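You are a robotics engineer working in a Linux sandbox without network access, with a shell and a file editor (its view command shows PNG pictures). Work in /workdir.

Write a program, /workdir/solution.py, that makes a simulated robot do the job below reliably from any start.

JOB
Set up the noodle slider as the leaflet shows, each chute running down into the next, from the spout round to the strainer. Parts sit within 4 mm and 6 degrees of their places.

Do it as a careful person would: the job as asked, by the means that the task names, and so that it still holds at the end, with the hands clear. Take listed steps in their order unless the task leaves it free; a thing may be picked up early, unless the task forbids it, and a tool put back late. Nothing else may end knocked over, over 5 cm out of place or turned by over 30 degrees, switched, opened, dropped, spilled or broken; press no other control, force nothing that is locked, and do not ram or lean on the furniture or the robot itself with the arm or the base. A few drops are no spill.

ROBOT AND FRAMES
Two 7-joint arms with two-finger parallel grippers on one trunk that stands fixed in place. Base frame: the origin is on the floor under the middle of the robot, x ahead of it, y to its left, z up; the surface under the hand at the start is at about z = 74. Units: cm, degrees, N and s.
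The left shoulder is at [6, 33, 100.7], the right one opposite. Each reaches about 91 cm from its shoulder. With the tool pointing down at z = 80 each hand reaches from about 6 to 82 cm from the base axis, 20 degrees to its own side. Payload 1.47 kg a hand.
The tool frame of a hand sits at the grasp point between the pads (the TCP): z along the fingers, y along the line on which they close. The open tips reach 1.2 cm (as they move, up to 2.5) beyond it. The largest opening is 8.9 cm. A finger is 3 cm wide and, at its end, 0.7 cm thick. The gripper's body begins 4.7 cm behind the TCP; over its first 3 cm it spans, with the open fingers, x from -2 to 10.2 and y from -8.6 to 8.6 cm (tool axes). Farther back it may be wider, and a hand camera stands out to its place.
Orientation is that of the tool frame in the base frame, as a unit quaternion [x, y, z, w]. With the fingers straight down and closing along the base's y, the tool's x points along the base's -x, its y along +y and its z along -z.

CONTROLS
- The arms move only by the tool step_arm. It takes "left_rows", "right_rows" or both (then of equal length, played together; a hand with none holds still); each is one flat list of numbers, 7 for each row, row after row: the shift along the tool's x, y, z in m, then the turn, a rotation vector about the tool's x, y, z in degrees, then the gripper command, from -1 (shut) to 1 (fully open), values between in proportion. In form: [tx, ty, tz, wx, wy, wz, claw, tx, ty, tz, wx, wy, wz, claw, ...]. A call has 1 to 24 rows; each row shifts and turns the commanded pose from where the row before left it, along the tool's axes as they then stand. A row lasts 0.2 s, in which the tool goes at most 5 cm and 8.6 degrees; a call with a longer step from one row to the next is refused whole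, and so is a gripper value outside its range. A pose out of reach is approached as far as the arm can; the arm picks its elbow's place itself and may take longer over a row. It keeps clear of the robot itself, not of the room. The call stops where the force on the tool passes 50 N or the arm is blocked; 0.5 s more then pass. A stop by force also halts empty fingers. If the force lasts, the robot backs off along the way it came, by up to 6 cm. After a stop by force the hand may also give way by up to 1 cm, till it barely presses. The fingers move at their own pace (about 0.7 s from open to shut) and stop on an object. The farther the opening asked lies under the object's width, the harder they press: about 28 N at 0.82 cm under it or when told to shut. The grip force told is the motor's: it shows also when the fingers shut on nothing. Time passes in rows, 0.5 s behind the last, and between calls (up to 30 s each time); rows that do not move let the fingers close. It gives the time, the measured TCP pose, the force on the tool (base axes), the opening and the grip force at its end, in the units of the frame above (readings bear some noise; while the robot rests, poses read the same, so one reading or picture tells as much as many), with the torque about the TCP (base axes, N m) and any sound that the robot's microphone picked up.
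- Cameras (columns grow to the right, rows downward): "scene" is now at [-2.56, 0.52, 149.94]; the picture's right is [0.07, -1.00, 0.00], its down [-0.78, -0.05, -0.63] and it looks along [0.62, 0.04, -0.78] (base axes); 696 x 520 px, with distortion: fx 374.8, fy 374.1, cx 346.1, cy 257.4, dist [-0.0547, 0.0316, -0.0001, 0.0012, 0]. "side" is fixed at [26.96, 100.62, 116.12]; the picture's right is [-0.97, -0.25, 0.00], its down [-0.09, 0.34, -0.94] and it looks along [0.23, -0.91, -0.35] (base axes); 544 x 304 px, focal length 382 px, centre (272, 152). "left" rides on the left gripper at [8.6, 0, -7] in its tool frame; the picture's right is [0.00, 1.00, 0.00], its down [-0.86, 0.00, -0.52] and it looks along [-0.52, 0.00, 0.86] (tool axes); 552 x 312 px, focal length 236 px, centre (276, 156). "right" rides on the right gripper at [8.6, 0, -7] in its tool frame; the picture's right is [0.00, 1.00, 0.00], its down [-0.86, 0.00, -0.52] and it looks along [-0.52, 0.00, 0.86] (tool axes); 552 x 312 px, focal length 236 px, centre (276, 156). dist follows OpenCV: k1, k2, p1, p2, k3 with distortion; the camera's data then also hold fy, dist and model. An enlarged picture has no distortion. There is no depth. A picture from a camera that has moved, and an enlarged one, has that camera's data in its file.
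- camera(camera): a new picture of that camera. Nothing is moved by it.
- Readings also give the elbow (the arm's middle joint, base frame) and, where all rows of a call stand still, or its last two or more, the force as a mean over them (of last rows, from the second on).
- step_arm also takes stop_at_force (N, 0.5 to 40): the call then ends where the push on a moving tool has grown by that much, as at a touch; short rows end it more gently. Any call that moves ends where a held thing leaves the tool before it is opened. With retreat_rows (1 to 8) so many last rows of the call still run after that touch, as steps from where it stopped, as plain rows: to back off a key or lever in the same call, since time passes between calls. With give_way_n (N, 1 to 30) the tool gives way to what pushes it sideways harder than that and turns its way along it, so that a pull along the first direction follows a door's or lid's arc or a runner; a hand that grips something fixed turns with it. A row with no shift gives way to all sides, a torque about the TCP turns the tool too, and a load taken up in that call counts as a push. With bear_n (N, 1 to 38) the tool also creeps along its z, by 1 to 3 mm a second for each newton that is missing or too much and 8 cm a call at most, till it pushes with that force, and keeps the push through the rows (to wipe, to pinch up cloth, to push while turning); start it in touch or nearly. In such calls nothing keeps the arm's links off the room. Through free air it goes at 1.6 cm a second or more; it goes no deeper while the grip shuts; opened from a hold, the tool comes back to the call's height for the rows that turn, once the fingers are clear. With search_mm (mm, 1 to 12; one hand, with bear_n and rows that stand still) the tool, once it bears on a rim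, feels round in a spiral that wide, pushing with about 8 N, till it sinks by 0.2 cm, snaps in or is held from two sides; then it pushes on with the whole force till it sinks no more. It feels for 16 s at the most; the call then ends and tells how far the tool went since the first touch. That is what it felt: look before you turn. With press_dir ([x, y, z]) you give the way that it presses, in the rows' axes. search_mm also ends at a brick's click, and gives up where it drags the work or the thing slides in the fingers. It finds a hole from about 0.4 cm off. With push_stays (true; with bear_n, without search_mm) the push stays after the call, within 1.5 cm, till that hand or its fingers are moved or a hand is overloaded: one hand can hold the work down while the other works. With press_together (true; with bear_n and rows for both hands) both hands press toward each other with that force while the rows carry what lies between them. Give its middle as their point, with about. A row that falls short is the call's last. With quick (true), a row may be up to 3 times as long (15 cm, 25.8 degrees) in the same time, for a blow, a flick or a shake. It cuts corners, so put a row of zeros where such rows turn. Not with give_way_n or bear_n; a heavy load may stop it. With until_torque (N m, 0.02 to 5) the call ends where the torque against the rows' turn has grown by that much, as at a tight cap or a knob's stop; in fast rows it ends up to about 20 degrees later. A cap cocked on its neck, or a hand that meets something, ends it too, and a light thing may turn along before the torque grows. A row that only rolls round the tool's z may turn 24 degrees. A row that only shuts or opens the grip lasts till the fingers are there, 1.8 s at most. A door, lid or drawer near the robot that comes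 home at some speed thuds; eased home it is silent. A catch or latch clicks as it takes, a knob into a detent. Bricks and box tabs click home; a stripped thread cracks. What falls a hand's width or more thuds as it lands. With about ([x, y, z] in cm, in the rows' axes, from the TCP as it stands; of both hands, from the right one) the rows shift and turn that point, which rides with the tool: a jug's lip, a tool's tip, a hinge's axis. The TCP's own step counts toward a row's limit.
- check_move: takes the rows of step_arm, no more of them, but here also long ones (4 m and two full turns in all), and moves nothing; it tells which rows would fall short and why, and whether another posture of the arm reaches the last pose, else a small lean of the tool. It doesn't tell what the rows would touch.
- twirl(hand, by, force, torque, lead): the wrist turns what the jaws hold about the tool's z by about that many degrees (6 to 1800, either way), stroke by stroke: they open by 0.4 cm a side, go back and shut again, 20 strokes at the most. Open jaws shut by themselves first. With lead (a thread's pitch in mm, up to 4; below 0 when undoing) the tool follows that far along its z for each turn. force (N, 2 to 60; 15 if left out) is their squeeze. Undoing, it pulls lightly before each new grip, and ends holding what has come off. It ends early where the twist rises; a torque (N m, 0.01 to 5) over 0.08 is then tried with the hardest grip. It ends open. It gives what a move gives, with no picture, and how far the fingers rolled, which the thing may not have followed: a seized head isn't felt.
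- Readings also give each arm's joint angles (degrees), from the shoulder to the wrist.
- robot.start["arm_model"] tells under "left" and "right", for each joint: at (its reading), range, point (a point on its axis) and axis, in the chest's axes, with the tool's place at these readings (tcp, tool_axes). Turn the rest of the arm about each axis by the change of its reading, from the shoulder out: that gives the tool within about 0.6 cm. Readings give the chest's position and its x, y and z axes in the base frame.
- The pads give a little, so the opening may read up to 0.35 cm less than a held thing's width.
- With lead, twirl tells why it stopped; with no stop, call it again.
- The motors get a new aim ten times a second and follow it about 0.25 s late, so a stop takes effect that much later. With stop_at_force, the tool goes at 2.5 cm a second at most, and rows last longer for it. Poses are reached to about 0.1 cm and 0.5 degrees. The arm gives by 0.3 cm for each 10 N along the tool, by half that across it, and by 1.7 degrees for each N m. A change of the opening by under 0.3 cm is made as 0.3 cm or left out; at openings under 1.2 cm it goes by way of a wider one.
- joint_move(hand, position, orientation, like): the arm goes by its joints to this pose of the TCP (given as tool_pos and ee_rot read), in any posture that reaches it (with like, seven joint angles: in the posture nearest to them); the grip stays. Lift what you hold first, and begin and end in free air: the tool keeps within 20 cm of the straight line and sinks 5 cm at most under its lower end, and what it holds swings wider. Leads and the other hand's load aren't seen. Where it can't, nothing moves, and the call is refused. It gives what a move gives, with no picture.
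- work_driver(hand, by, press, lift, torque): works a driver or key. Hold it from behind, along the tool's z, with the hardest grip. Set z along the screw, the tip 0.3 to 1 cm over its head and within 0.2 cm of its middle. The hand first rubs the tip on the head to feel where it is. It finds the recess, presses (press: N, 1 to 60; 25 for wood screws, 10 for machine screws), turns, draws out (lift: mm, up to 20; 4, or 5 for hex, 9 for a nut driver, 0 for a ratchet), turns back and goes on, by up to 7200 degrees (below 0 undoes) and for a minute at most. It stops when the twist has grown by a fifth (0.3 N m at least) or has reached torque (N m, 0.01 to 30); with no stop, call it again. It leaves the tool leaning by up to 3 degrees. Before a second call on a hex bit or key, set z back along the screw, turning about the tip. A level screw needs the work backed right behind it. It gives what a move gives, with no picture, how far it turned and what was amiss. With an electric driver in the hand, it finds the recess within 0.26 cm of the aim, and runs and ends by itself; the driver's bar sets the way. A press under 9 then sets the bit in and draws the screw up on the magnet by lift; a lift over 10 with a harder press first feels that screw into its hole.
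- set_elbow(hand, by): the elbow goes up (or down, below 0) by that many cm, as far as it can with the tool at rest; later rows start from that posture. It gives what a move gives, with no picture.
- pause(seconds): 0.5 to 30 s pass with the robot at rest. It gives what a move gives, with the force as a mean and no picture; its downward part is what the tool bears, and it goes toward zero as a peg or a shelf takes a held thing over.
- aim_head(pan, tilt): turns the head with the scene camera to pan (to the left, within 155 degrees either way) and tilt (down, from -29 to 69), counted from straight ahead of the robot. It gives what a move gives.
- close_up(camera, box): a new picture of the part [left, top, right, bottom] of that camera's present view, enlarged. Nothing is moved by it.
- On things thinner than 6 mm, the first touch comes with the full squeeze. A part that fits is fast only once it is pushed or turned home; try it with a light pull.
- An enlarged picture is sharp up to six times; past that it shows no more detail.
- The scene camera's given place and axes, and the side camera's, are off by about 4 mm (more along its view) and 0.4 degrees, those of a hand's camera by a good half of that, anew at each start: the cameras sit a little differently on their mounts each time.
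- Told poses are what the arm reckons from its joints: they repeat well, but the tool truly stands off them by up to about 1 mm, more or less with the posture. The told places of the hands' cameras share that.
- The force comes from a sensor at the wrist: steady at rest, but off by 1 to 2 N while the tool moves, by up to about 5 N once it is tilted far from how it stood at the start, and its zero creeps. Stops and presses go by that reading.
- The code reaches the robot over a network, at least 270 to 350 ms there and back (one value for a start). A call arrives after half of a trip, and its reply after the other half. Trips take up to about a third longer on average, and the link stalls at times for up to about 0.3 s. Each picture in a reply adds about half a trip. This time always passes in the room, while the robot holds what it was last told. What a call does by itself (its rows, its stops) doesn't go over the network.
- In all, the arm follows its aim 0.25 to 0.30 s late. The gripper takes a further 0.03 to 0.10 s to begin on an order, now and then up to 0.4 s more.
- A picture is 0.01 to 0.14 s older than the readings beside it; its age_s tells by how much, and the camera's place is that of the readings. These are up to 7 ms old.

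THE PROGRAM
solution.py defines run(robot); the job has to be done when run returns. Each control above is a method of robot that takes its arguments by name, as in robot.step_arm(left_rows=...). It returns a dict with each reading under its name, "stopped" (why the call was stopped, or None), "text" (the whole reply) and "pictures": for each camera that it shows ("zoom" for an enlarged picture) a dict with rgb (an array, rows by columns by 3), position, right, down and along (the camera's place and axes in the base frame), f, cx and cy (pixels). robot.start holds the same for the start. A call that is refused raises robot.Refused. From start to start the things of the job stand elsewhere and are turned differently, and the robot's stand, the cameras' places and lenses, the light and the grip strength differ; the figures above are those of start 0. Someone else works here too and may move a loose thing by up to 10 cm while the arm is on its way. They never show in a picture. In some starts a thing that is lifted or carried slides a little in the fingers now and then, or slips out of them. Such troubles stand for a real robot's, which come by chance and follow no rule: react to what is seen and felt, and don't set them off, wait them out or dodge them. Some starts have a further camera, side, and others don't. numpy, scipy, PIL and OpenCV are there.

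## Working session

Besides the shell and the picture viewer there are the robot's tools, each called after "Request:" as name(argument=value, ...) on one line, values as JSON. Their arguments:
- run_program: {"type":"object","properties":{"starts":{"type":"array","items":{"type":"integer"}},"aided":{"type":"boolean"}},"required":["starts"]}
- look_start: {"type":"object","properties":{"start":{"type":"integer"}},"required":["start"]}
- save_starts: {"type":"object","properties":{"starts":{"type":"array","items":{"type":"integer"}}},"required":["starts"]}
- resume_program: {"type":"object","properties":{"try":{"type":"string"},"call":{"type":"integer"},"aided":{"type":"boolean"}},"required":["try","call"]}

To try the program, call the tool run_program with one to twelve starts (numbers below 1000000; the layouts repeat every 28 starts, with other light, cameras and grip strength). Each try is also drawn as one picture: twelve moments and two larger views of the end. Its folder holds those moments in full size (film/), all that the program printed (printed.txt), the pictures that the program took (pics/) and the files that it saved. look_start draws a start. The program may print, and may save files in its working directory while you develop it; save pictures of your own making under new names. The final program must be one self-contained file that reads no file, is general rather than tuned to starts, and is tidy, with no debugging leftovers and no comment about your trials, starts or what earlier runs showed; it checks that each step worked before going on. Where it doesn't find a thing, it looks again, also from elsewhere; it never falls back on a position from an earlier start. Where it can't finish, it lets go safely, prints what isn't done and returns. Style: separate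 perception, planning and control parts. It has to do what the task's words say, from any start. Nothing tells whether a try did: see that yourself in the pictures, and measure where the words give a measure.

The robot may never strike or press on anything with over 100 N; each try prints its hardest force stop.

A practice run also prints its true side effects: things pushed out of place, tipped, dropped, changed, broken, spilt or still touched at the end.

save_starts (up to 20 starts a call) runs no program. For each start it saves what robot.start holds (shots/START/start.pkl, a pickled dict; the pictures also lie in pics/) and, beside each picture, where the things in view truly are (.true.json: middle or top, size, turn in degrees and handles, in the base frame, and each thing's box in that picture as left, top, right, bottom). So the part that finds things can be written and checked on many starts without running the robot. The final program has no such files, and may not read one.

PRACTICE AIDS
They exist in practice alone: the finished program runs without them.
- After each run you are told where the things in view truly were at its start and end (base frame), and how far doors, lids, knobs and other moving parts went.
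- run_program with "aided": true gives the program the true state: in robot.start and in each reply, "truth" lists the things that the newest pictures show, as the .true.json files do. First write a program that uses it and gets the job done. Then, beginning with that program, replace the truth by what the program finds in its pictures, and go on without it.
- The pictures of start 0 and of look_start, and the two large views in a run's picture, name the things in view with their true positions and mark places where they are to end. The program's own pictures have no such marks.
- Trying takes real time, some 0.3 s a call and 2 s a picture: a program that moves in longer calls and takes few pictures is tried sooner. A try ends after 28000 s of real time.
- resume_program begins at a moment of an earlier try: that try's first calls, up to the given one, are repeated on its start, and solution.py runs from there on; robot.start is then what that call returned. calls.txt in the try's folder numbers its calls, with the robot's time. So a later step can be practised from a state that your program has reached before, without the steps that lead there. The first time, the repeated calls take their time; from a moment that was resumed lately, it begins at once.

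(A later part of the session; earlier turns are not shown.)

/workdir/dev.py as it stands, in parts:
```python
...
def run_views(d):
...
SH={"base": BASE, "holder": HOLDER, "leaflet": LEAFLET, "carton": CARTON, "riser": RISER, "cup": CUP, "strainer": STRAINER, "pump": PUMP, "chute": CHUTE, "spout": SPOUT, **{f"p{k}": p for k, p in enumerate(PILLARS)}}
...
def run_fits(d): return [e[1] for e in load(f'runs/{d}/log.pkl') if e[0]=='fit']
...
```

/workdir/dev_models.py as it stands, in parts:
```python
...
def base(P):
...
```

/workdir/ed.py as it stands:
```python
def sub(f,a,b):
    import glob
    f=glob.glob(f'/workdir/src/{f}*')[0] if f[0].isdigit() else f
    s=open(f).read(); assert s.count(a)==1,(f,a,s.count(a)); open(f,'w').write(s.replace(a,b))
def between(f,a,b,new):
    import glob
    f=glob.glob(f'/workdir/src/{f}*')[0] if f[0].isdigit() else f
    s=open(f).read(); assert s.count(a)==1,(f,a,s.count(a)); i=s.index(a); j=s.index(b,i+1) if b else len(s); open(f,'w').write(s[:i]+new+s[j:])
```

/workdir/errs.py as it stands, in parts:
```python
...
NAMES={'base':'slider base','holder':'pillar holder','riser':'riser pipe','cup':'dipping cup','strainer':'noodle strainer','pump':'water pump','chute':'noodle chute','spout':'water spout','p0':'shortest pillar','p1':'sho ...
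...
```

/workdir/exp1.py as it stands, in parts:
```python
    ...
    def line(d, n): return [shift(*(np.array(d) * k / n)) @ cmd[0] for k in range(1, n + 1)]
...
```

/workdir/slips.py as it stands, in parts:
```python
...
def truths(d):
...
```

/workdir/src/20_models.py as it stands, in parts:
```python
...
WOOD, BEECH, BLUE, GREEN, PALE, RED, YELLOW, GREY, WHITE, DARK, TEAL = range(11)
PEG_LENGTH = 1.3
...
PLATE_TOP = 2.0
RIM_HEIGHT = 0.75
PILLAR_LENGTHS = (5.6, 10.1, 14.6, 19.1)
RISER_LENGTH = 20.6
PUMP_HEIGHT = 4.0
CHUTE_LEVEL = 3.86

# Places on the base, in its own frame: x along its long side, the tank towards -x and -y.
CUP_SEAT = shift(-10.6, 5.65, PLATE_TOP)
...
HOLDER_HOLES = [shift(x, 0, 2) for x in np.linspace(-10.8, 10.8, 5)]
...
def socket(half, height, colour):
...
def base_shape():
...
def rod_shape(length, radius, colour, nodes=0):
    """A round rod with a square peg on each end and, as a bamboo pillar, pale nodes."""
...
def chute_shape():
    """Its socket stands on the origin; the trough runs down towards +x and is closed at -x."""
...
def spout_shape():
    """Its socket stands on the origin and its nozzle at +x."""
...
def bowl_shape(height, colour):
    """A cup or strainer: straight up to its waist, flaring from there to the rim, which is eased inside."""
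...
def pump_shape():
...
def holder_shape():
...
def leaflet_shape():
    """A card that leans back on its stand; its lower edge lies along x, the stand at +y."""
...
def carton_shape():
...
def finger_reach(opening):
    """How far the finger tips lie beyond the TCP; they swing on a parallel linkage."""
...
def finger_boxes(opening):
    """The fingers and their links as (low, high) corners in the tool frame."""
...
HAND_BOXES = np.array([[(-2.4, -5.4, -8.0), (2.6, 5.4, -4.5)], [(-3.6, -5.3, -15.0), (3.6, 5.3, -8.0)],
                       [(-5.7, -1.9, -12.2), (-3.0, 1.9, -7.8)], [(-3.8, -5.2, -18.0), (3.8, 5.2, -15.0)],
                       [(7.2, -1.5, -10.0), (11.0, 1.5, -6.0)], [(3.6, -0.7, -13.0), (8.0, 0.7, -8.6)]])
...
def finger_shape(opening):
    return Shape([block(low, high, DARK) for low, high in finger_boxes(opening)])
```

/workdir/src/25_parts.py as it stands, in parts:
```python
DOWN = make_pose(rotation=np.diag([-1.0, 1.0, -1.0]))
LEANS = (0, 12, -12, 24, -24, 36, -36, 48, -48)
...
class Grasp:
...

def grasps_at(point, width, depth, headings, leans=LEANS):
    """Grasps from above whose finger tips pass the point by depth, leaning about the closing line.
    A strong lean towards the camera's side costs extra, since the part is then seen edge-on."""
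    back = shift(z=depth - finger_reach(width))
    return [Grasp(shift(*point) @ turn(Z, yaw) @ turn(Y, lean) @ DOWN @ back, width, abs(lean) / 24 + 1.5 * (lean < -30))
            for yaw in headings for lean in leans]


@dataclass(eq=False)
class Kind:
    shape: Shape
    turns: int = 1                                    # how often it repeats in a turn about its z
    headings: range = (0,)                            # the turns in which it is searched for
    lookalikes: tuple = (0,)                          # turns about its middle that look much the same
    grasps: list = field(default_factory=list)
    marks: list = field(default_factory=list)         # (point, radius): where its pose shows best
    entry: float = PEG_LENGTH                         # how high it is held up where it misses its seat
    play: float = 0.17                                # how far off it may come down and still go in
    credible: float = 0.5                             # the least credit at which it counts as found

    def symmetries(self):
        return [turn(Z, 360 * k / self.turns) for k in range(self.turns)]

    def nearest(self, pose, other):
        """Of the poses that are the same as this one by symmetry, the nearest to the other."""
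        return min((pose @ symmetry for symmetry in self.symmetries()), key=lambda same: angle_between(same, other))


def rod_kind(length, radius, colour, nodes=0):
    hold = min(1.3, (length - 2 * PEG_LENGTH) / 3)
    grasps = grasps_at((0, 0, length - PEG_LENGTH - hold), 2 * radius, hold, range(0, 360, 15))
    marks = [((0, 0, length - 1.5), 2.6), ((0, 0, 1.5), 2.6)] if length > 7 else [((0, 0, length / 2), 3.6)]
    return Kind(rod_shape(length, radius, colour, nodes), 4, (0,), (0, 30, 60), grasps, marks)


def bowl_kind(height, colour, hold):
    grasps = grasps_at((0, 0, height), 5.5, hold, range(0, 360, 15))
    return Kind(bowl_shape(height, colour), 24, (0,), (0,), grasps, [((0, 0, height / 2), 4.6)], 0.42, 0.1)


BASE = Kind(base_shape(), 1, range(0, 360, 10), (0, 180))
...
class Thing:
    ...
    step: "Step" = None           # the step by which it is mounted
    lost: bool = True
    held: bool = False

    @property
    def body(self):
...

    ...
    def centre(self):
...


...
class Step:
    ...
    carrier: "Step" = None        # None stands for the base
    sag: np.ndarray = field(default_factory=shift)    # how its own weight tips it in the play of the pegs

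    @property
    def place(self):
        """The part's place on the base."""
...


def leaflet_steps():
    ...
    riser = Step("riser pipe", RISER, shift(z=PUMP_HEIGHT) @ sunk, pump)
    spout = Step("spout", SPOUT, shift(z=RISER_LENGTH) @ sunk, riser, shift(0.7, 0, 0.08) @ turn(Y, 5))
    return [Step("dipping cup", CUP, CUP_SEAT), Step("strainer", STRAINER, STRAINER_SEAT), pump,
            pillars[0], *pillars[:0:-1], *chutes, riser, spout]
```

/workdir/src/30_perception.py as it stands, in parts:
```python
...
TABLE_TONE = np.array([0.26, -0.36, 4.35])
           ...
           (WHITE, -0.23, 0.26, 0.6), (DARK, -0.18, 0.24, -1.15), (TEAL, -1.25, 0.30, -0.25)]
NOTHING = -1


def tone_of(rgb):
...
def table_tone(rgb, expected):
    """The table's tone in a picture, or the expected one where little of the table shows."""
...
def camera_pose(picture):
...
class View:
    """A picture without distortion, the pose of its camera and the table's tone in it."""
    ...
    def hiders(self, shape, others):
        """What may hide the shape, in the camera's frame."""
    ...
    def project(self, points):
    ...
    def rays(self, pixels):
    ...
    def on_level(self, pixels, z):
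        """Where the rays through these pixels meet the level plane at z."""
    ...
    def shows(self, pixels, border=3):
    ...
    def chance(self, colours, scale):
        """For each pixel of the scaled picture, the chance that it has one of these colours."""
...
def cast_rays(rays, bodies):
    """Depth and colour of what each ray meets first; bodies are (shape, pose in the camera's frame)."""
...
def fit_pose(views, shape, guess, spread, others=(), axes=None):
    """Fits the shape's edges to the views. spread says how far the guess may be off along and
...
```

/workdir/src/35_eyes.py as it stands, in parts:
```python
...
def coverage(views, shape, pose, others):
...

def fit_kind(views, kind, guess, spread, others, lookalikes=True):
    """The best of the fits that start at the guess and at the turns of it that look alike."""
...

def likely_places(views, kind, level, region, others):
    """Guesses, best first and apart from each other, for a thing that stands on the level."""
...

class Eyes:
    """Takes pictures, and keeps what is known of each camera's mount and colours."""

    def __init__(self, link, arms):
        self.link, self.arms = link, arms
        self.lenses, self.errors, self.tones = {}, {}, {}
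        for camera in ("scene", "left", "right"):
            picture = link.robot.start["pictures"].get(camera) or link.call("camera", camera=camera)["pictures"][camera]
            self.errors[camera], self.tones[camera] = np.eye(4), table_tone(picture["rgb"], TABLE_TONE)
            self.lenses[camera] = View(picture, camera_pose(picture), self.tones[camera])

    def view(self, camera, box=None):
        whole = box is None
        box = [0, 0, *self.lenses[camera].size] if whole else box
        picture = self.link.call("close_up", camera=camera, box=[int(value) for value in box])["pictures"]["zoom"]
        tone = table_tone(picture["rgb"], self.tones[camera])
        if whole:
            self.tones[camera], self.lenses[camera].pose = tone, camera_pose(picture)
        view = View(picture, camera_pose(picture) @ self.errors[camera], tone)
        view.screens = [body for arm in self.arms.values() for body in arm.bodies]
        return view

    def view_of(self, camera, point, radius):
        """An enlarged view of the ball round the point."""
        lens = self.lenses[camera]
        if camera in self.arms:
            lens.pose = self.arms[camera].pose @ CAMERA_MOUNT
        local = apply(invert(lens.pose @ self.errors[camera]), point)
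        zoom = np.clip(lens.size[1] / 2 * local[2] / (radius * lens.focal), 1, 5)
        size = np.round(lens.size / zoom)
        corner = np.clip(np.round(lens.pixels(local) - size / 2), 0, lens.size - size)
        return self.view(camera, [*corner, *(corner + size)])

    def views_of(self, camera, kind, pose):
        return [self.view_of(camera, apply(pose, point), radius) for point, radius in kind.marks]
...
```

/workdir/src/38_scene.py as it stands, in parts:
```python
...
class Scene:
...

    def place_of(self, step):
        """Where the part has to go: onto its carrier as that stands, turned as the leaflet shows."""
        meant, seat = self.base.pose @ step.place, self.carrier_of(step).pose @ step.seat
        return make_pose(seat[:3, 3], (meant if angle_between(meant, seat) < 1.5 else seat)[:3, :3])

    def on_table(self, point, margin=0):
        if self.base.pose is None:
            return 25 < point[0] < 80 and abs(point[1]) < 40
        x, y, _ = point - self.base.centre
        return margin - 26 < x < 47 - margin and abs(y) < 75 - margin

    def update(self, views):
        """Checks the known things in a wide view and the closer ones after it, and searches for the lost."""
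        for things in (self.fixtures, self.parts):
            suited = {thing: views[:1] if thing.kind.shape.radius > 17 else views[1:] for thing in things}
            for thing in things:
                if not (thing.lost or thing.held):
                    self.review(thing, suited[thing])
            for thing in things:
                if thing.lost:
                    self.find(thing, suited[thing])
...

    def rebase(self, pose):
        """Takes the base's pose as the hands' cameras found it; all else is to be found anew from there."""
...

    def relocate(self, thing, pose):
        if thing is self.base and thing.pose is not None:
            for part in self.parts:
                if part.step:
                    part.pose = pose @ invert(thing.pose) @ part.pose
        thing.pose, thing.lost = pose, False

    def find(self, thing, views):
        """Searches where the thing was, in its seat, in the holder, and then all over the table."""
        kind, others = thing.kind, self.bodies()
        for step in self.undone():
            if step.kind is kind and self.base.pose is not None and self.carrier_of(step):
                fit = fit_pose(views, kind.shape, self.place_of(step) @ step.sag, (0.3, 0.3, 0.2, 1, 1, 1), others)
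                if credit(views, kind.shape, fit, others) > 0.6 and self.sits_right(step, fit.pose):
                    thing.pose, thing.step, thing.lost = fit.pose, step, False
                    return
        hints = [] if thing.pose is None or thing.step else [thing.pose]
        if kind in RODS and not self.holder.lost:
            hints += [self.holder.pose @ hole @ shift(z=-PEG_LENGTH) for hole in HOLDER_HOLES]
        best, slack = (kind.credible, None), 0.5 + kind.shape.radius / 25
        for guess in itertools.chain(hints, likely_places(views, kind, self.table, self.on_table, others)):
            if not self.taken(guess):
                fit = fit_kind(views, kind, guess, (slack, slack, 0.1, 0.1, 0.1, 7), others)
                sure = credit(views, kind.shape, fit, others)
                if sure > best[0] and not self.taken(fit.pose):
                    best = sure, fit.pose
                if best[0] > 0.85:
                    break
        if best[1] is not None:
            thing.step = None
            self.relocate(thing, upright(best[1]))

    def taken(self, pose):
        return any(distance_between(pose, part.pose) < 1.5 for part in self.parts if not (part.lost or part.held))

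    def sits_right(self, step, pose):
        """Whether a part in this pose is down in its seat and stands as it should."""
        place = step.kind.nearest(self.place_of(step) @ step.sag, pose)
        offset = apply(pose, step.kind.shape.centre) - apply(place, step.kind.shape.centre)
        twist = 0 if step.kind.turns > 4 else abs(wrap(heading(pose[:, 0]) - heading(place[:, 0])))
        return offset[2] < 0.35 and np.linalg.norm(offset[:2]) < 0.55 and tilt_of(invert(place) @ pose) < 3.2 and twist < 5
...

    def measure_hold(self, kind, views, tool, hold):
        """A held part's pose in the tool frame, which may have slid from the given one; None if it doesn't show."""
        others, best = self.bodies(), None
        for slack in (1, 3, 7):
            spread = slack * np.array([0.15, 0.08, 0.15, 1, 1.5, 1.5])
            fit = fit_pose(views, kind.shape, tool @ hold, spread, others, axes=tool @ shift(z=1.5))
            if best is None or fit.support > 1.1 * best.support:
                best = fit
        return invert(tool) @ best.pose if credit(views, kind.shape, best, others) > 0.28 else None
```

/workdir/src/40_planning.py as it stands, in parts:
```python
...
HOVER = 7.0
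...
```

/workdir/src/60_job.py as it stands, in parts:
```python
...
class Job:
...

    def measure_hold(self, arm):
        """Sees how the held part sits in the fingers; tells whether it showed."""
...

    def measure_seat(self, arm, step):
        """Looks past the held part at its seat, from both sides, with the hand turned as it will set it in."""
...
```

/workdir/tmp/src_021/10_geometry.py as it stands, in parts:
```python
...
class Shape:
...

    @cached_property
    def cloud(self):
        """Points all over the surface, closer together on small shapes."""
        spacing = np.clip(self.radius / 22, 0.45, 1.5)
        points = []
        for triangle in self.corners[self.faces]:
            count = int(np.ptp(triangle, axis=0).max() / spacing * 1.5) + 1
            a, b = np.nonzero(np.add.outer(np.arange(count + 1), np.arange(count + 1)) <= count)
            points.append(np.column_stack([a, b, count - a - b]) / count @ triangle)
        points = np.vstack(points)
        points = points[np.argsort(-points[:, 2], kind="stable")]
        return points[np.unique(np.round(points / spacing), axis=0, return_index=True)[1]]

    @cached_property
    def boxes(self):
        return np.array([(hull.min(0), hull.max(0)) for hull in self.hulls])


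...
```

View /workdir/tmp/m1.png

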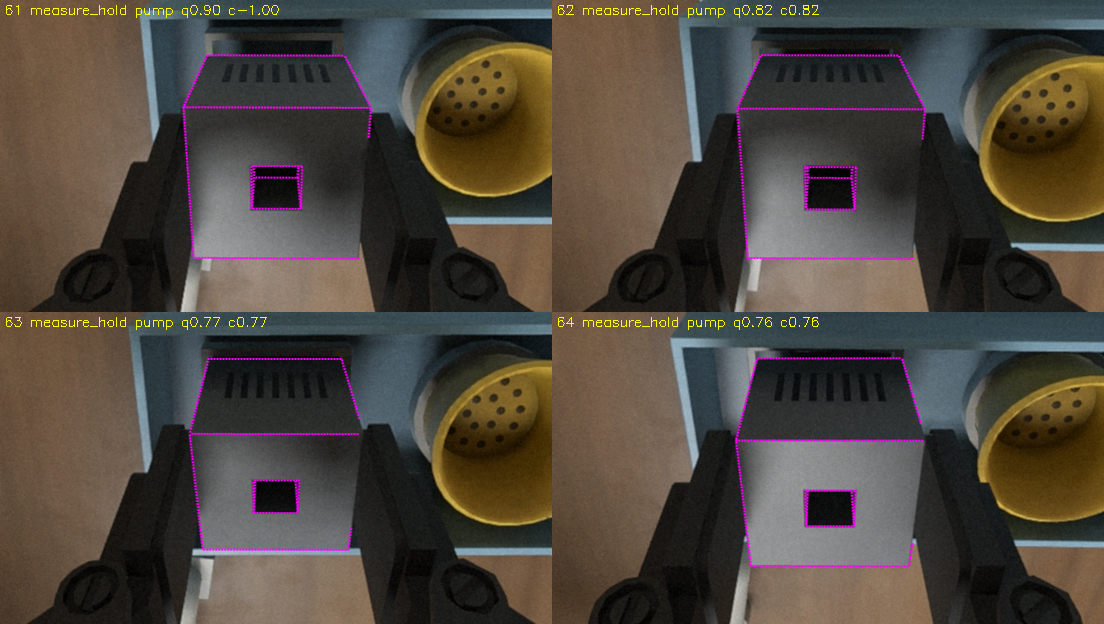

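```bash
cd /workdir && grep -l search_mm *.py tmp/*.py tmp/src_021/* 2>/dev/null; grep -il "spiral\|felt" runs/*/printed.txt runs/*/detail.txt 2>/dev/null | head; ls runs/023_start7 | grep -v '^v' ; head -c 600 runs/023_start7/printed.txt
```

```text
calls.txt
detail.txt
film
film.png
log.pkl
pics
printed.txt
solution.py
At the dipping cup: the dipping cup slipped out of the fingers.
At the pump: the pump doesn't go in.
At the riser pipe: the riser pipe isn't where it should be.
At the riser pipe: the riser pipe isn't where it should be.
At the riser pipe: the riser pipe isn't where it should be.
At the spout: the seat for the spout isn't where it should be.
At the spout: the seat for the spout isn't where it should be.
At the spout: the spout isn't where it should be.
At the spout: the right hand has no clear way.
At the spout: the spout isn't where it should be.
At the spout: the right hand has no clear way.
```

```bash
cd /workdir && cat > tmp/a.py <<'EOF'
from t5 import *
for st in (0,1,2,3,5,7,8,12):
    sc=true_scene(st); line=[]
    for step in sc.steps:
        p=next((x for x in sc.parts if x.kind is step.kind and x.step is None))
        ob=Obstacles(sc.placed(p),74); res=''
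        for side in SHOULDERS:
            best=None; n=0
            for goal in goals_of(sc,step)[:1 if step.kind.turns>1 else 1]:
                for g in sorted(step.kind.grasps,key=lambda g:g.cost):
                    t=goal@g.pose
                    if postures(side,[t,t@shift(z=-HOVER),shift(z=3.8)@t]).strain.max()<1 and ob.least_gap(side,straight_in(t)+[shift(z=3.8)@t],Load(g.width+.3))>0.3:
                        n+=1; best=best or g
            res+='%s%d'%(side[0],n)+('/%d '%round(180-tilt_of(best.pose)) if best else ' ')
        line.append(step.name[:3]+':'+res); p.pose,p.step,p.lost=sc.base.pose@step.place,step,False
    print(st,sc.base.pose[:2,3].round(),'|'.join(line[2:]))
EOF
./py tmp/a.py
```

```text
0 [50.  0.] pum:l8/0 r12/0 |sho:l114/0 r106/0 |tal:l151/0 r141/0 |tal:l106/0 r104/0 |sho:l89/0 r124/0 |chu:l8/0 r12/0 |chu:l10/0 r9/0 |chu:l10/0 r12/0 |chu:l12/0 r12/0 |ris:l172/0 r126/0 |spo:l26/0 r14/0 
1 [ 45. -10.] pum:l11/0 r11/0 |sho:l114/0 r100/0 |tal:l141/0 r164/0 |tal:l95/0 r125/0 |sho:l73/0 r116/0 |chu:l5/0 r12/0 |chu:l8/12 r8/0 |chu:l10/0 r18/0 |chu:l12/0 r13/0 |ris:l167/0 r160/0 |spo:l24/0 r22/0 
2 [50.  0.] pum:l8/0 r12/0 |sho:l116/0 r106/0 |tal:l151/0 r141/0 |tal:l106/0 r104/0 |sho:l89/0 r124/0 |chu:l8/0 r12/0 |chu:l10/0 r9/0 |chu:l10/0 r12/0 |chu:l12/0 r12/0 |ris:l172/0 r126/0 |spo:l26/0 r14/0 
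3 [45. -5.] pum:l8/0 r13/0 |sho:l111/0 r101/0 |tal:l155/0 r159/0 |tal:l114/0 r120/0 |sho:l86/0 r114/0 |chu:l7/0 r12/0 |chu:l10/0 r7/0 |chu:l10/0 r16/0 |chu:l14/0 r14/0 |ris:l172/0 r153/0 |spo:l26/0 r18/0 
5 [50.  0.] pum:l8/0 r12/0 |sho:l115/0 r106/0 |tal:l151/0 r141/0 |tal:l106/0 r104/0 |sho:l87/0 r124/0 |chu:l8/0 r12/0 |chu:l10/0 r9/0 |chu:l10/0 r12/0 |chu:l12/0 r12/0 |ris:l172/0 r126/0 |spo:l26/0 r14/0 
7 [45.  0.] pum:l8/0 r13/0 |sho:l114/0 r104/0 |tal:l158/0 r147/0 |tal:l127/0 r112/0 |sho:l101/0 r122/0 |chu:l8/0 r10/0 |chu:l12/0 r10/0 |chu:l12/0 r14/0 |chu:l13/0 r14/0 |ris:l173/0 r143/0 |spo:l26/0 r16/0 
8 [50.  5.] pum:l5/0 r12/0 |sho:l114/0 r105/0 |tal:l156/0 r124/0 |tal:l122/0 r91/0 |sho:l102/0 r124/0 |chu:l10/0 r10/0 |chu:l10/0 r10/0 |chu:l12/0 r10/0 |chu:l11/0 r10/0 |ris:l171/0 r106/0 |spo:l26/0 r14/0 
12 [ 55. -10.] pum:l8/0 r11/0 |sho:l90/0 r108/0 |tal:l112/0 r141/0 |tal:l39/12 r104/0 |sho:l36/12 r116/0 |chu:l4/0 r12/0 |chu:l6/24 r5/0 |chu:l6/24 r14/0 |chu:l10/0 r10/0 |ris:l148/0 r144/0 |spo:l16/0 r16/0 
```

```bash
cd /workdir && cat > tmp/b.py <<'EOF'
from errs import *
rows=[]
for d in sorted(glob.glob('runs/023_start*')):
    V=run_views(d[5:]); first={}
    for v in V.values():
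        first.setdefault(v.camera,v.tone)
    tr=None; seen=set()
    for e in load(d+'/log.pkl'):
        if e[0]=='truth': tr=e[2] if isinstance(e[2],list) else e[2]['things']
        if e[0]=='fit' and 'credit' in e[1] and e[1]['shape'] in NAMES and e[1]['shape'] not in('base','holder'):
            r=e[1]; S=SH[r['shape']].shape; c=apply(r['pose'],S.centre)
            key=(r['shape'],r['stage'],tuple(c.round(0)),V[r['views'][0]].camera)
            if key in seen or r['quality']<0.2: continue
            seen.add(key)
            ts=[t for t in tr if t['name']==NAMES[r['shape']]]
            err=min([np.linalg.norm(c-t['centre']) for t in ts],default=9)
            vs,S,o=unpack(r,V)
            for v in vs: v.tone=np.r_[first[v.camera][:2],v.tone[2]]
            sh,col=coverage(vs,S,r['pose'],o)
            rows.append(dict(run=d[5:],shape=r['shape'],stage=r['stage'],cam=vs[0].camera,err=err,q=r['quality'],f=r['firmness'],s=r['support'],shown=sh,col=col,old=r['credit'],v=r['views'],r=r))
pickle.dump(rows,open('tmp/credit_rows.pkl','wb'))
for near in (1,0):
  for grp in (('riser','spout'),('pump',),('cup','strainer'),('p0','p1','p2','p3'),('chute',)):
    for good in (1,0):
        R=[x for x in rows if x['shape'] in grp and (x['cam']!='scene')==near and (x['err']<(0.6 if near else 1.0))==good and x['shown']>0.2]
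        if R: print('hand' if near else 'scene',grp[0],'good' if good else 'BAD',len(R),*['%s %s'%(k,np.percentile([x[k] for x in R],[0,5,50] if good else [50,90,100])) for k in('q','f','col')])
EOF
./py tmp/b.py
```

```text
hand riser good 60 q [0.4  0.71 0.89] f [0.15 0.45 0.79] col [0.29 0.45 0.67]
hand pump good 65 q [0.37 0.51 0.88] f [0.32 0.42 0.74] col [0.78 0.87 0.95]
hand cup good 120 q [0.36 0.44 0.63] f [0.16 0.3  0.48] col [0.69 0.71 0.84]
hand cup BAD 7 q [0.24 0.27 0.27] f [0.13 0.19 0.23] col [0.07 0.45 0.45]
hand p0 good 214 q [0.33 0.4  0.54] f [0.23 0.3  0.45] col [0.65 0.71 0.84]
hand p0 BAD 17 q [0.21 0.28 0.35] f [0.1  0.16 0.17] col [0.04 0.56 0.58]
hand chute good 151 q [0.55 0.68 0.89] f [0.36 0.42 0.8 ] col [0.74 0.77 0.83]
hand chute BAD 1 q [0.31 0.31 0.31] f [0.04 0.04 0.04] col [0.08 0.08 0.08]
scene riser good 61 q [0.86 0.98 0.99] f [0.47 0.93 0.98] col [0.68 0.7  0.83]
scene riser BAD 44 q [0.32 0.96 1.  ] f [0.14 0.83 1.  ] col [0.   0.74 0.84]
scene pump good 34 q [0.94 0.97 0.99] f [0.87 0.92 0.99] col [0.87 0.89 0.92]
scene pump BAD 24 q [0.51 0.88 0.99] f [0.29 0.8  0.98] col [0.14 0.7  0.91]
scene cup good 60 q [0.69 0.92 0.97] f [0.6  0.82 0.94] col [0.49 0.85 0.92]
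scene cup BAD 20 q [0.22 0.9  0.98] f [0.15 0.87 0.97] col [0.   0.95 0.96]
scene p0 good 133 q [0.91 0.93 0.96] f [0.77 0.84 0.9 ] col [0.88 0.95 0.96]
scene p0 BAD 28 q [0.64 0.96 1.  ] f [0.22 0.89 0.99] col [0.71 0.96 0.97]
scene chute good 139 q [0.81 0.89 0.99] f [0.7  0.79 0.97] col [0.78 0.8  0.87]
scene chute BAD 31 q [0.34 0.98 1.  ] f [0.2  0.96 1.  ] col [0.58 0.85 0.86]
```

```bash
cd /workdir && cat > tmp/a.py <<'EOF'
from dev import *
pl=BASE.shape.cloud[np.abs(BASE.shape.cloud[:,2]-PLATE_TOP)<0.01]; print(len(pl))
out={'scene':[],'left':[],'right':[]}
for s in (0,1,3,4,5,7,8,9,11,12,13):
    d='023_start%d'%s; V=run_views(d); F=[r for r in run_fits(d) if r['stage']=='calibrate']
    for cam in out:
        T=np.median([v.tone for v in V.values() if v.camera==cam],0); P=[]
        for r in F:
            v=V[r['views'][0]]
            if v.camera!=cam: continue
            px=v.project(apply(r['pose'],pl)); px=px[v.shows(px)].round().astype(int)
            P.append(np.median(tone_of(v.rgb[px[:,1],px[:,0]]),0))
        out[cam].append(np.r_[np.median(P,0)-T, np.ptp(P,axis=0)[:2]])
for c,a in out.items(): print(c,np.mean(a,0),np.std(a,0))
EOF
./py tmp/a.py; rm -rf tmp/src_023; cp -r src tmp/src_023
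for s in 9 11; do python - <<EOF
from slips import *
T=truths('runs/023_start$s')[-1][1]
print([(t['centre'],t['yaw'],t['tilt']) for t in T if 'chute' in t['name'] and t['centre'][2]<78])
EOF
done
```

```text
959
scene [-0.48  0.43  0.63  0.    0.  ] [0.01 0.01 0.03 0.   0.  ]
left [-0.46  0.41  0.56  0.01  0.  ] [0.01 0.01 0.06 0.   0.  ]
right [-0.46  0.4   0.65  0.03  0.01] [0.01 0.01 0.05 0.01 0.  ]
[([46.9, -25.6, 76.4], -100.0, 0), ([52.9, -28.4, 76.4], 80.0, 0)]
[([48.7, -43.4, 76.4], -84.0, 0), ([53.8, -45.2, 76.4], 98.0, 0)]
```

```bash
cd /workdir && diff -rq src tmp/src_023; cat > tmp/e.py <<'EOF'
from ed import *
# ---------------- geometry
sub('10','''    @cached_property
    def boxes(self):''','''    @cached_property
    def samples(self):
        """A few points spread evenly over the surface, and the faces that they lie on."""
        triangles, random = self.corners[self.faces], np.random.default_rng(0)
        areas = np.cumsum(np.linalg.norm(np.cross(*(triangles[:, 1:] - triangles[:, :1]).transpose(1, 0, 2)), axis=1))
        faces = np.searchsorted(areas, (np.arange(160) + 0.5) / 160 * areas[-1])
        return np.einsum("nk,nki->ni", random.dirichlet(np.ones(3), len(faces)), triangles[faces]), faces

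    def bottom(self, pose):
        return apply(pose, self.corners)[:, 2].min()

    def turned(self, pose, rotation):
        """The pose with the shape turned about its own middle."""
        return pose @ shift(*self.centre) @ rotation @ shift(*-self.centre)

    @cached_property
    def boxes(self):''')
# ---------------- models
sub('20','''CHUTE_LEVEL = 3.86
''','''CHUTE_LEVEL = 3.86
CHUTE_SLOPE = np.degrees(np.arctan(1 / 8))
''')
sub('20','''    return Shape([block(low, high, DARK) for low, high in finger_boxes(opening)])
''','''    return Shape([block(low, high, DARK) for low, high in finger_boxes(opening)])


HAND_SHAPE = Shape([block(low, high, DARK) for low, high in (*HAND_BOXES, [(-5, -5, -30), (5, 5, -18)])])
''')
# ---------------- parts
between('25','def grasps_at(','@dataclass(eq=False)\nclass Thing','''def grasps_at(point, width, depth, headings, leans=LEANS):
    """Grasps from above whose finger tips pass the point by depth, leaning about the closing line.
    A lean towards the camera's side costs extra, since the part is then seen edge-on."""
    back = shift(z=depth - finger_reach(width))
    return [Grasp(shift(*point) @ turn(Z, yaw) @ turn(Y, lean) @ DOWN @ back, width, abs(lean) / 24 + (lean < -15) + (lean < -30))
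            for yaw in headings for lean in leans]


def pinches_in(frames, width, depth, cost=0.0):
    """Grasps that come down a frame's z and close along its y; the fingers' foremost corner passes its origin by depth."""
    poses = [(turn(Z, yaw) @ turn(Y, lean) @ DOWN @ shift(z=depth - finger_reach(width) - 1.55 * abs(np.sin(np.radians(lean)))), lean)
             for yaw in (0, 180) for lean in (0, 15, -15, 30, -30)]
    return [Grasp(frame @ pose, width, cost + abs(lean) / 20) for frame in frames for pose, lean in poses]


def frames_round(z, step):
    """Frames on the axis of a part that face out to all sides, with their x along the axis."""
    return [shift(z=z) @ turn(Z, yaw) @ turn(Y, 90) for yaw in np.arange(0, 360, step)]


@dataclass(eq=False)
class Kind:
    shape: Shape
    turns: int = 1                                    # how often it repeats in a turn about its z
    headings: range = (0,)                            # the turns in which it is searched for
    lookalikes: tuple = (0,)                          # turns about its middle that look much the same
    grasps: list = field(default_factory=list)        # with which it can be mounted
    pinches: list = field(default_factory=list)       # with which it can be picked up however it lies
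    marks: list = field(default_factory=list)         # (point, radius): where its pose shows best
    entry: float = PEG_LENGTH                         # how high it is held up where it misses its seat
    play: float = 0.17                                # how far off it may come down and still go in
    twists: tuple = (0,)                              # the turns in which it is tried on its seat
    credible: float = 0.5                             # the least credit at which it counts as found

    def symmetries(self):
        return [turn(Z, 360 * k / self.turns) for k in range(self.turns)]

    def nearest(self, pose, other):
        """Of the poses that are the same as this one by symmetry, the nearest to the other."""
        return min((pose @ symmetry for symmetry in self.symmetries()), key=lambda same: angle_between(same, other))

    def alike(self, pose):
        return [self.shape.turned(pose, turn(Z, angle)) for angle in self.lookalikes]


def rod_kind(length, radius, colour, nodes=0):
    hold = min(1.3, (length - 2 * PEG_LENGTH) / 3)
    grasps = grasps_at((0, 0, length - PEG_LENGTH - hold), 2 * radius, hold, np.arange(0, 360, 22.5))
    pinches = [pinch for z in np.linspace(0.8, length - 4, int(length / 2.2))
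               for pinch in pinches_in(frames_round(z, 7.5), 2 * radius, radius - 0.42, abs(z / length - 0.35) * 4)]
    marks = [((0, 0, length - 1.5), 2.6), ((0, 0, 1.5), 2.6)] if length > 7 else [((0, 0, length / 2), 3.6)]
    return Kind(rod_shape(length, radius, colour, nodes), 4, (0,), (0, 30, 60), grasps, pinches, marks, twists=(0, 4, -4))


def bowl_kind(height, colour, hold, girth):
    """girth is its width a little over the waist."""
    grasps = grasps_at((0, 0, height), 5.5, hold, range(0, 360, 15))
    from_below = [shift(z=1.3) @ turn(Z, yaw) @ turn(Y, 180) for yaw in range(0, 180, 15)]
    pinches = pinches_in(from_below + frames_round(1.3, 15), girth, 0.9)
    return Kind(bowl_shape(height, colour), 24, (0,), (0,), grasps, pinches, [((0, 0, height / 2), 4.6)], 0.42, 0.1)


def pump_kind():
    ends = [shift(z=2) @ turn(Z, yaw) @ turn(Y, side) for yaw in (0, 90) for side in (0, 180)]
    pinches = pinches_in(ends + frames_round(2, 90), 4.4, -0.2) + pinches_in([f @ turn(Z, 90) for f in frames_round(2, 90)], 4.0, -0.2)
    return Kind(pump_shape(), 4, range(0, 90, 15), (0,), grasps_at((0, 0, PUMP_HEIGHT - 0.8), 4.4, 0.6, range(0, 360, 90)),
                pinches, [((0, 0, 2.5), 4.4)], RIM_HEIGHT, 0.08)


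def chute_kind():
    """It is picked up across the trough from above or below, by one wall, or by its socket."""
    rims = [shift(z=CHUTE_LEVEL) @ turn(Y, CHUTE_SLOPE) @ shift(x) for x in (-5, -2.5, 2.5, 5)]
    walls = [rim @ turn(X, -11 * side) @ shift(y=1.95 * side) for rim in rims for side in (1, -1)]
    pinches = (pinches_in(rims, 4.2, 1.5) + pinches_in([rim @ turn(Y, 180) for rim in rims], 4.14, -0.4, 1.0) +
               pinches_in(walls, 0.33, 0.4, 1.5) + pinches_in(frames_round(-0.3, 90)[1::2], 2.38, 0.1) +
               pinches_in([turn(Z, yaw) @ turn(Y, 180) for yaw in (0, 90)], 2.38, 1.15))
    return Kind(chute_shape(), 1, range(0, 360, 15), (0, 180), grasps_at((0, 0, CHUTE_LEVEL), 4.2, 1.6, (0, 180)),
                pinches, [((-4.2, 0, 3.8), 4.6), ((4.2, 0, 2.8), 4.6)])


def spout_kind():
    """It is picked up by its tube."""
    grasps = grasps_at((0, 0, 1.7), 2.22, 0.9, (0, 180)) + grasps_at((0, 0, 2.2), 2.22, 0.5, (0, 180), (24, -24, 36, -36))
    pinches = pinches_in([shift(4.3, 0, 3.25) @ turn(X, roll) for roll in range(-100, 101, 10)], 1.42, 0.45)
    return Kind(spout_shape(), 1, range(0, 360, 15), (0, 180), grasps, pinches, [((0.6, 0, 2), 3.2), ((6.6, 0, 2), 3.2)])


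BASE = Kind(base_shape(), 1, range(0, 360, 10), (0, 180))
HOLDER = Kind(holder_shape(), 2, range(0, 180, 10), credible=0.3)
LEAFLET = Kind(leaflet_shape(), 1, range(-140, -39, 5))
CARTON = Kind(carton_shape(), 2, range(0, 180, 10), credible=0.4)
PILLARS = [rod_kind(length, 1.1, GREEN, k + 1) for k, length in enumerate(PILLAR_LENGTHS)]
RISER = rod_kind(RISER_LENGTH, 0.95, WHITE)
RODS = [*PILLARS, RISER]
CUP, STRAINER = bowl_kind(5.42, RED, 1.6, 4.9), bowl_kind(3.02, YELLOW, 0.75, 5.3)
PUMP, CHUTE, SPOUT = pump_kind(), chute_kind(), spout_kind()


''')
sub('25','''    lost: bool = True
    held: bool = False
''','''    lost: bool = True
    astray: bool = False          # it is lost and may well have fallen over
    held: bool = False
''')
sub('25','''    sag: np.ndarray = field(default_factory=shift)    # how its own weight tips it in the play of the pegs
''','''    sags: tuple = (np.eye(4),)    # how its own weight may tip it in the play of the pegs; best the first way
''')
sub('25','''    spout = Step("spout", SPOUT, shift(z=RISER_LENGTH) @ sunk, riser, shift(0.7, 0, 0.08) @ turn(Y, 5))
''','''    spout = Step("spout", SPOUT, shift(z=RISER_LENGTH) @ sunk, riser,
                 tuple(shift(0.7, y, 0.08) @ turn(Y, 5) @ turn(X, -3 * y) for y in (0, 0.6, -0.6)))
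''')
EOF
./py tmp/e.py && cat > tmp/a.py <<'EOF'
import time; t0=time.time()
from dev import *
print('load',time.time()-t0)
for n,k in SH.items():
    if not k.grasps: continue
    S=k.shape; fine=[]
    for tri in S.corners[S.faces]:
        c=int(np.ptp(tri,axis=0).max()/0.2)+1; a,b=np.nonzero(np.add.outer(np.arange(c+1),np.arange(c+1))<=c); fine.append(np.column_stack([a,b,c-a-b])/c@tri)
    fine=np.vstack(fine); fine=fine[np.unique(np.round(fine/0.1),axis=0,return_index=True)[1]]
    ob=Obstacles([], -99); ob.points=fine.astype(np.float32)
    for name,G in (('grasps',k.grasps),('pinches',k.pinches)):
        res={}
        for g in G[::1+len(G)//400]:
            gap=min(ob.box_gap(g.pose@shift(z=-b),Load(g.width+e).boxes) for e in (1.0,2.4) for b in (0,1.5))
            L=apply(invert(g.pose),fine); tip=finger_reach(g.width); m=(abs(L[:,0])<1.55)&(L[:,2]<tip)&(L[:,2]>tip-4)&(abs(L[:,1])<g.width/2+0.5)
            w=(L[m,1].min(),L[m,1].max()) if m.any() else (0,0)
            res.setdefault(g.width,[]).append((gap,w[1]-w[0],(w[0]+w[1])/2))
        for w,a in res.items(): a=np.array(a); print(n,name,len(G),'w',w,'gap',a[:,0].min().round(2),'bad',(a[:,0]<0.15).sum(),'width',a[:,1].min().round(2),a[:,1].max().round(2),'off',abs(a[:,2]).max().round(2))
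EOF
./py tmp/a.py
```

```text
load 0.528839111328125
riser grasps 144 w 1.9 gap 0.5 bad 0 width 1.88 1.9 off 0.0
riser pinches 4320 w 1.9 gap 0.5 bad 0 width 1.36 1.9 off 0.04
cup grasps 216 w 5.5 gap 0.45 bad 0 width 5.6 5.6 off 0.0
cup pinches 360 w 4.9 gap 0.43 bad 0 width 4.62 5.03 off 0.0
strainer grasps 216 w 5.5 gap 0.45 bad 0 width 5.6 5.6 off 0.0
strainer pinches 360 w 5.3 gap 0.35 bad 0 width 4.8 5.6 off 0.01
pump grasps 36 w 4.4 gap 0.5 bad 0 width 4.4 4.4 off 0.0
pump pinches 120 w 4.4 gap 0.5 bad 0 width 4.4 4.4 off 0.0
pump pinches 120 w 4.0 gap 0.5 bad 0 width 4.0 4.0 off 0.0
chute grasps 18 w 4.2 gap 0.5 bad 0 width 4.2 4.2 off 0.0
chute pinches 200 w 4.2 gap 0.5 bad 0 width 4.2 4.2 off 0.0
chute pinches 200 w 4.14 gap 0.51 bad 0 width 4.1 4.14 off 0.0
chute pinches 200 w 0.33 gap 0.4 bad 0 width 0.35 0.36 off 0.03
chute pinches 200 w 2.38 gap 0.0 bad 8 width 2.38 2.77 off 0.19
spout grasps 26 w 2.22 gap 0.0 bad 2 width 2.22 2.22 off 0.0
spout pinches 210 w 1.42 gap 0.17 bad 0 width 1.4 1.42 off 0.0
p0 grasps 144 w 2.2 gap 0.45 bad 0 width 2.28 2.3 off 0.0
p0 pinches 960 w 2.2 gap 0.45 bad 0 width 1.95 2.3 off 0.02
p1 grasps 144 w 2.2 gap 0.45 bad 0 width 2.28 2.3 off 0.0
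p1 pinches 1920 w 2.2 gap 0.45 bad 0 width 2.18 2.3 off 0.0
p2 grasps 144 w 2.2 gap 0.45 bad 0 width 2.28 2.3 off 0.0
p2 pinches 2880 w 2.2 gap 0.45 bad 0 width 2.18 2.3 off 0.0
p3 grasps 144 w 2.2 gap 0.45 bad 0 width 2.28 2.3 off 0.0
p3 pinches 3840 w 2.2 gap 0.45 bad 0 width 2.18 2.3 off 0.0
```

```bash
cd /workdir && cat > tmp/e.py <<'EOF'
from ed import *
sub('25','np.linspace(0.8, length - 4, int(length / 2.2))','np.linspace(min(length / 7, 2), length - 4, int(length / 2.2))')
sub('30','''NOTHING = -1
''','''PLATE_CAST = np.array([-0.47, 0.415])
NOTHING = -1
''')
open('src/30_perception.py','a').write('''

class Silhouette:
    """Where a view has colours of a shape that the known bodies don't account for."""

    def __init__(self, view, shape, others):
        self.view, self.shape, self.scale = view, shape, 280 / view.size[0]
        colours = sorted(set(shape.colours))
        maps = np.stack([view.chance([colour], self.scale) for colour in colours])
        rows, columns = np.indices(maps.shape[1:])
        pixels = (np.column_stack([columns.ravel(), rows.ravel()]) + 0.5) / self.scale - 0.5
        depths, expected = cast_rays(view.rays(pixels), view.hiders(shape, others))
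        explained = cv2.dilate(np.isin(expected, colours).reshape(rows.shape).astype(np.uint8), np.ones((3, 3))) > 0
        values = np.minimum(2.0 * maps.sum(0) + 0.5 * maps - 1, np.where(explained, 0.05, 2))
        self.values = np.stack([cv2.GaussianBlur(value.astype(np.float32), (0, 0), 0.8) for value in values])
        self.depths = depths.reshape(rows.shape)
        self.layers = np.searchsorted(colours, shape.colours[shape.samples[1]])

    def pixels(self, count, random):
        """Pixels drawn from the unexplained patches."""
        weights = np.maximum(cv2.blur(self.values.max(0), (3, 3)), 0).astype(float) ** 2 + 1e-9
        rows, columns = np.unravel_index(random.choice(weights.size, count, p=weights.ravel() / weights.sum()), weights.shape)
        return (np.column_stack([columns, rows]) + 0.5) / self.scale - 0.5

    def scores(self, rotations, positions):
        """How much of these patches, less how much else, the shape covers in each of many poses."""
        points, faces = self.shape.samples
        to_camera = invert(self.view.pose).astype(np.float32)
        turned = (to_camera[:3, :3] @ rotations).transpose(0, 2, 1)
        local = points.astype(np.float32) @ turned + apply(to_camera, positions).astype(np.float32)[:, None]
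        facing = np.maximum(-np.sum(self.shape.normals[faces].astype(np.float32) @ turned * local, 2), 0)
        columns, rows = ((self.view.pixels(local) + 0.5) * self.scale).astype(int).transpose(2, 0, 1)
        inside = (rows > 0) & (rows < self.depths.shape[0]) & (columns > 0) & (columns < self.depths.shape[1])
        rows, columns = rows * inside, columns * inside
        shown = inside & (local[..., 2] < self.depths[rows, columns] + 0.4)
        return 4 * np.mean(facing / np.maximum(local[..., 2], 1) * shown * self.values[self.layers, rows, columns], 1)


def match_silhouettes(views, shape, others, table, region):
    """Poses of any attitude in which the shape accounts best for patches of its colours in the views.
    Gives (score, pose), best first; region(points) says where its middle may be."""
    silhouettes, random = [Silhouette(view, shape, others) for view in views], np.random.default_rng(0)
    spokes = shape.samples[0] - shape.centre

    def judge(rotations, centres):
        matrices = rotations.as_matrix().astype(np.float32)
        centres[:, 2] = np.maximum(centres[:, 2], table - (matrices[:, 2] @ spokes.T).min(1))
        origins = centres - matrices @ shape.centre
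        scores = np.mean([silhouette.scores(matrices, origins) for silhouette in silhouettes], axis=0)
        return scores - 0.004 * (centres[:, 2] - table) - 9 * ~region(centres)

    count = 6000 // len(views)
    centres = np.vstack([s.view.on_level(s.pixels(count, random), table + 1 + random.exponential(4, (count, 1))) for s in silhouettes])
    rotations = Rotation.random(len(centres), 0)
    scores = judge(rotations, centres)
    for keep, step in zip(np.geomspace(500, 40, 22).astype(int), np.geomspace(1.0, 0.12, 22)):
        best = np.repeat(np.argsort(-scores)[:keep], 8)
        noise = step * random.normal(size=(len(best), 6)) * np.tile(np.linspace(0, 1.2, 8), keep)[:, None]
        rotations, centres = rotations[best] * Rotation.from_rotvec(0.45 * noise[:, 3:]), centres[best] + noise[:, :3]
        scores = judge(rotations, centres)
        best = 8 * np.arange(keep) + scores.reshape(keep, 8).argmax(1)
        rotations, centres, scores = rotations[best], centres[best], scores[best]
    return [(scores[k], make_pose(centres[k], rotations[k].as_matrix()) @ shift(*-shape.centre)) for k in np.argsort(-scores)]
''')
between('35','def fit_kind(','def likely_places(','''def best_fit(views, shape, guesses, spread, others):
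    """The best of the fits that start at the guesses; spread counts along and about the shape's own axes."""
    return max((fit_pose(views, shape, guess, spread, others, guess @ shift(*shape.centre)) for guess in guesses),
               key=lambda fit: fit.support)


def credit(views, shape, fit, others):
    """How sure it is, from 0 to 1, that the fitted shape is there. White takes on the colours round it."""
    shown, coloured = coverage(views, shape, fit.pose, others)
    enough = 0.45 if shape.colours[0] == WHITE else 0.7
    return min(fit.quality, 2 * fit.firmness) * min(coloured / enough, 1) if shown > 0.2 else 0.0


def fit_anyhow(views, kind, others, table, region):
    """The best fit of a part that may lie in any attitude, or None if nothing looks like it."""
    shape, guesses = kind.shape, []
    matches = match_silhouettes(views, shape, others, table, region)
    rolls = [turn(Y, 180)] + ([turn(axis, angle) for axis in (X, Y) for angle in (90, -90)] if kind is PUMP else [])
    for score, match in matches:
        if score > max(0.15, 0.8 * matches[0][0]) and len(guesses) < 8:
            for pose in [match] + [shape.turned(match, roll) for roll in rolls * (kind not in RODS)]:
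                if all(distance_between(pose, guess) > 1.5 or angle_between(kind.nearest(pose, guess), guess) > 25 for guess in guesses):
                    guesses.append(pose)
    if not guesses:
        return None
    rough = best_fit(views, shape, guesses, (0.5, 0.5, 0.5, 7, 7, 7), others)
    return best_fit(views, shape, kind.alike(rough.pose), (0.3, 0.3, 0.3, 4, 4, 8), others)


''')
between('35','class Eyes:','    def view_of(','''class Eyes:
    """Takes pictures, and keeps what is known of each camera's mount and colours."""

    def __init__(self, link, arms):
        self.link, self.arms = link, arms
        self.lenses, self.errors, self.tones, self.casts = {}, {}, {}, {}
        for camera in ("scene", "left", "right"):
            picture = link.robot.start["pictures"].get(camera) or link.call("camera", camera=camera)["pictures"][camera]
            self.errors[camera], self.tones[camera] = np.eye(4), table_tone(picture["rgb"], TABLE_TONE)
            self.lenses[camera] = View(picture, camera_pose(picture), self.tones[camera])

    def balance(self, camera, views, base):
        """Fixes the camera's colour cast by the base's plate, which has no sheen as the table has."""
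        plate = apply(base, BASE.shape.cloud[np.isclose(BASE.shape.cloud[:, 2], PLATE_TOP)])
        colours = []
        for view in views:
            pixels = view.project(plate)
            columns, rows = np.round(pixels[view.shows(pixels)]).astype(int).T
            colours.append(view.rgb[rows, columns])
        self.casts[camera] = np.median(tone_of(np.vstack(colours)), axis=0)[:2] - PLATE_CAST

    def view(self, camera, box=None):
        whole = box is None
        box = [0, 0, *self.lenses[camera].size] if whole else box
        picture = self.link.call("close_up", camera=camera, box=[int(value) for value in box])["pictures"]["zoom"]
        tone = table_tone(picture["rgb"], self.tones[camera])
        tone[:2] = self.casts.get(camera, tone[:2])
        if whole:
            self.tones[camera], self.lenses[camera].pose = tone, camera_pose(picture)
        view = View(picture, camera_pose(picture) @ self.errors[camera], tone)
        view.screens = [body for arm in self.arms.values() for body in arm.bodies]
        return view

''')
# ---------------- scene
between('38','    def place_of(','    def update(','''    def place_of(self, step):
        """Where the part has to go: onto its carrier as that stands, turned as the leaflet shows if the play allows."""
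        meant, seat = self.base.pose @ step.place, self.carrier_of(step).pose @ step.seat
        twist = wrap(heading(seat[:, 0]) - heading(meant[:, 0]))
        return shift(*seat[:3, 3]) @ turn(Z, twist - np.clip(twist, -1.5, 1.5)) @ make_pose(rotation=meant[:3, :3])

    def on_table(self, points, margin=0):
        x, y, _ = np.transpose(points)
        if self.base.pose is None:
            return (25 < x) & (x < 80) & (abs(y) < 40)
        return (abs(x - self.base.centre[0] - 10.5) < 36.5 - margin) & (abs(y - self.base.centre[1]) < 75 - margin)

''')
between('38','            for thing in things:\n                if thing.lost:','    def rebase(','''            for thing in things:
                if thing.lost and not thing.astray:
                    self.find(thing, suited[thing])

''')
between('38','    def relocate(','    def measure_seat(','''    def relocate(self, thing, pose):
        if thing is self.base and thing.pose is not None:
            for part in self.parts:
                if part.step:
                    part.pose = pose @ invert(thing.pose) @ part.pose
        thing.pose, thing.step, thing.lost = upright(pose) if tilt_of(pose) < 3 else pose, None, False

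    def find_seated(self, thing, views):
        """Looks for the thing in the free seats of its kind; tells whether it sits right in one."""
        shape, others = thing.kind.shape, self.bodies()
        for step in self.undone():
            if step.kind is thing.kind and self.base.pose is not None and self.carrier_of(step):
                fit = best_fit(views, shape, [self.place_of(step) @ sag for sag in step.sags], (0.3, 0.3, 0.2, 1, 1, 1), others)
                if credit(views, shape, fit, others) > 0.6 and self.sits_right(step, fit.pose):
                    thing.pose, thing.step, thing.lost, thing.astray = fit.pose, step, False, False
                    return True
        return False

    def find(self, thing, views):
        """Searches for the thing upright: in its seat, where it was, in the holder, and then all over the table."""
        if self.find_seated(thing, views):
            return
        kind, others = thing.kind, self.bodies()
        hints = [] if thing.pose is None or thing.step else [thing.pose]
        if kind in RODS and not self.holder.lost:
            hints += [self.holder.pose @ hole @ shift(z=-PEG_LENGTH) for hole in HOLDER_HOLES]
        best, slack = (kind.credible, None), 0.5 + kind.shape.radius / 25
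        for guess in itertools.chain(hints, likely_places(views, kind, self.table, self.on_table, others)):
            if not self.taken(guess):
                fit = best_fit(views, kind.shape, [guess] if kind in RODS else kind.alike(guess), (slack, slack, 0.1, 0.1, 0.1, 7), others)
                sure = credit(views, kind.shape, fit, others)
                if sure > best[0] and not self.taken(fit.pose):
                    best = sure, fit.pose
                if best[0] > 0.85:
                    break
        if best[1] is not None:
            self.relocate(thing, best[1])

    def traces_of(self, part, views):
        """Points at which single views have something like the part, the likeliest first."""
        matches = [match_silhouettes([view], part.kind.shape, self.bodies(), self.table, self.on_table)[0] for view in views]
        return [apply(pose, part.kind.shape.centre) for score, pose in sorted(matches, key=lambda match: -match[0]) if score > 0.3]

    def locate(self, part, views):
        """Searches views from several sides for the part in any attitude."""
        if self.find_seated(part, views):
            return
        shape, others = part.kind.shape, self.bodies()
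        fit = fit_anyhow(views, part.kind, others, self.table, self.on_table)
        if fit is None or credit(views, shape, fit, others) < 0.5 or self.taken(fit.pose):
            return
        pose = fit.pose
        if part.kind in RODS:
            # Its ends are alike: the foot is the lower one, or else the one nearer to where the foot last was.
            last = pose if part.pose is None else part.pose
            pose = min((pose, shape.turned(pose, turn(Y, 180))), key=lambda end: distance_between(end, last) - 12 * end[2, 2])
        self.relocate(part, pose)

    def taken(self, pose):
        return any(distance_between(pose, part.pose) < 1.5 for part in self.parts if not (part.lost or part.held))

    def sits_right(self, step, pose):
        """Whether a part in this pose is down in its seat and stands as it should."""
        def near(place):
            offset = apply(pose, step.kind.shape.centre) - apply(place, step.kind.shape.centre)
            twist = 0 if step.kind.turns > 4 else abs(wrap(heading(pose[:, 0]) - heading(place[:, 0])))
            return offset[2] < 0.35 and np.linalg.norm(offset[:2]) < 0.55 and tilt_of(invert(place) @ pose) < 3.2 and twist < 5

        return any(near(step.kind.nearest(self.place_of(step) @ sag, pose)) for sag in step.sags)

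    def measure(self, thing, views, guesses, spread):
        """Fits the thing to close views; tells whether it is about where it was thought to be."""
        others = self.bodies(thing)
        fit = best_fit(views, thing.kind.shape, guesses, spread, others)
        thing.lost = credit(views, thing.kind.shape, fit, others) < 0.28
        if not thing.lost:
            thing.pose = thing.kind.nearest(fit.pose, thing.pose)
        return not thing.lost

''')
between('38','    def measure_hold(',None,'''    def measure_hold(self, kind, views, tool, hold):
        """A held part's pose in the tool frame, which may have slid from the given one; None if it doesn't show."""
        others, best = self.bodies(), None
        for slack, slid in ((1, 0), (3, 0), (6, 0), (3, 0.6), (3, 1.2), (3, 1.8), (3, 2.4)):
            spread = slack * np.array([0.15, 0.08, 0.15, 1, 2, 1.5])
            fit = fit_pose(views, kind.shape, shift(z=-slid) @ tool @ hold, spread, others, axes=tool @ shift(z=1.5))
            if best is None or fit.support > 1.1 * best.support:
                best = fit
        return invert(tool) @ best.pose if credit(views, kind.shape, best, others) > 0.28 else None
''')
EOF
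./py tmp/e.py && UPTO=39 python -c "import dev" && echo ok
```

```text
ok
```

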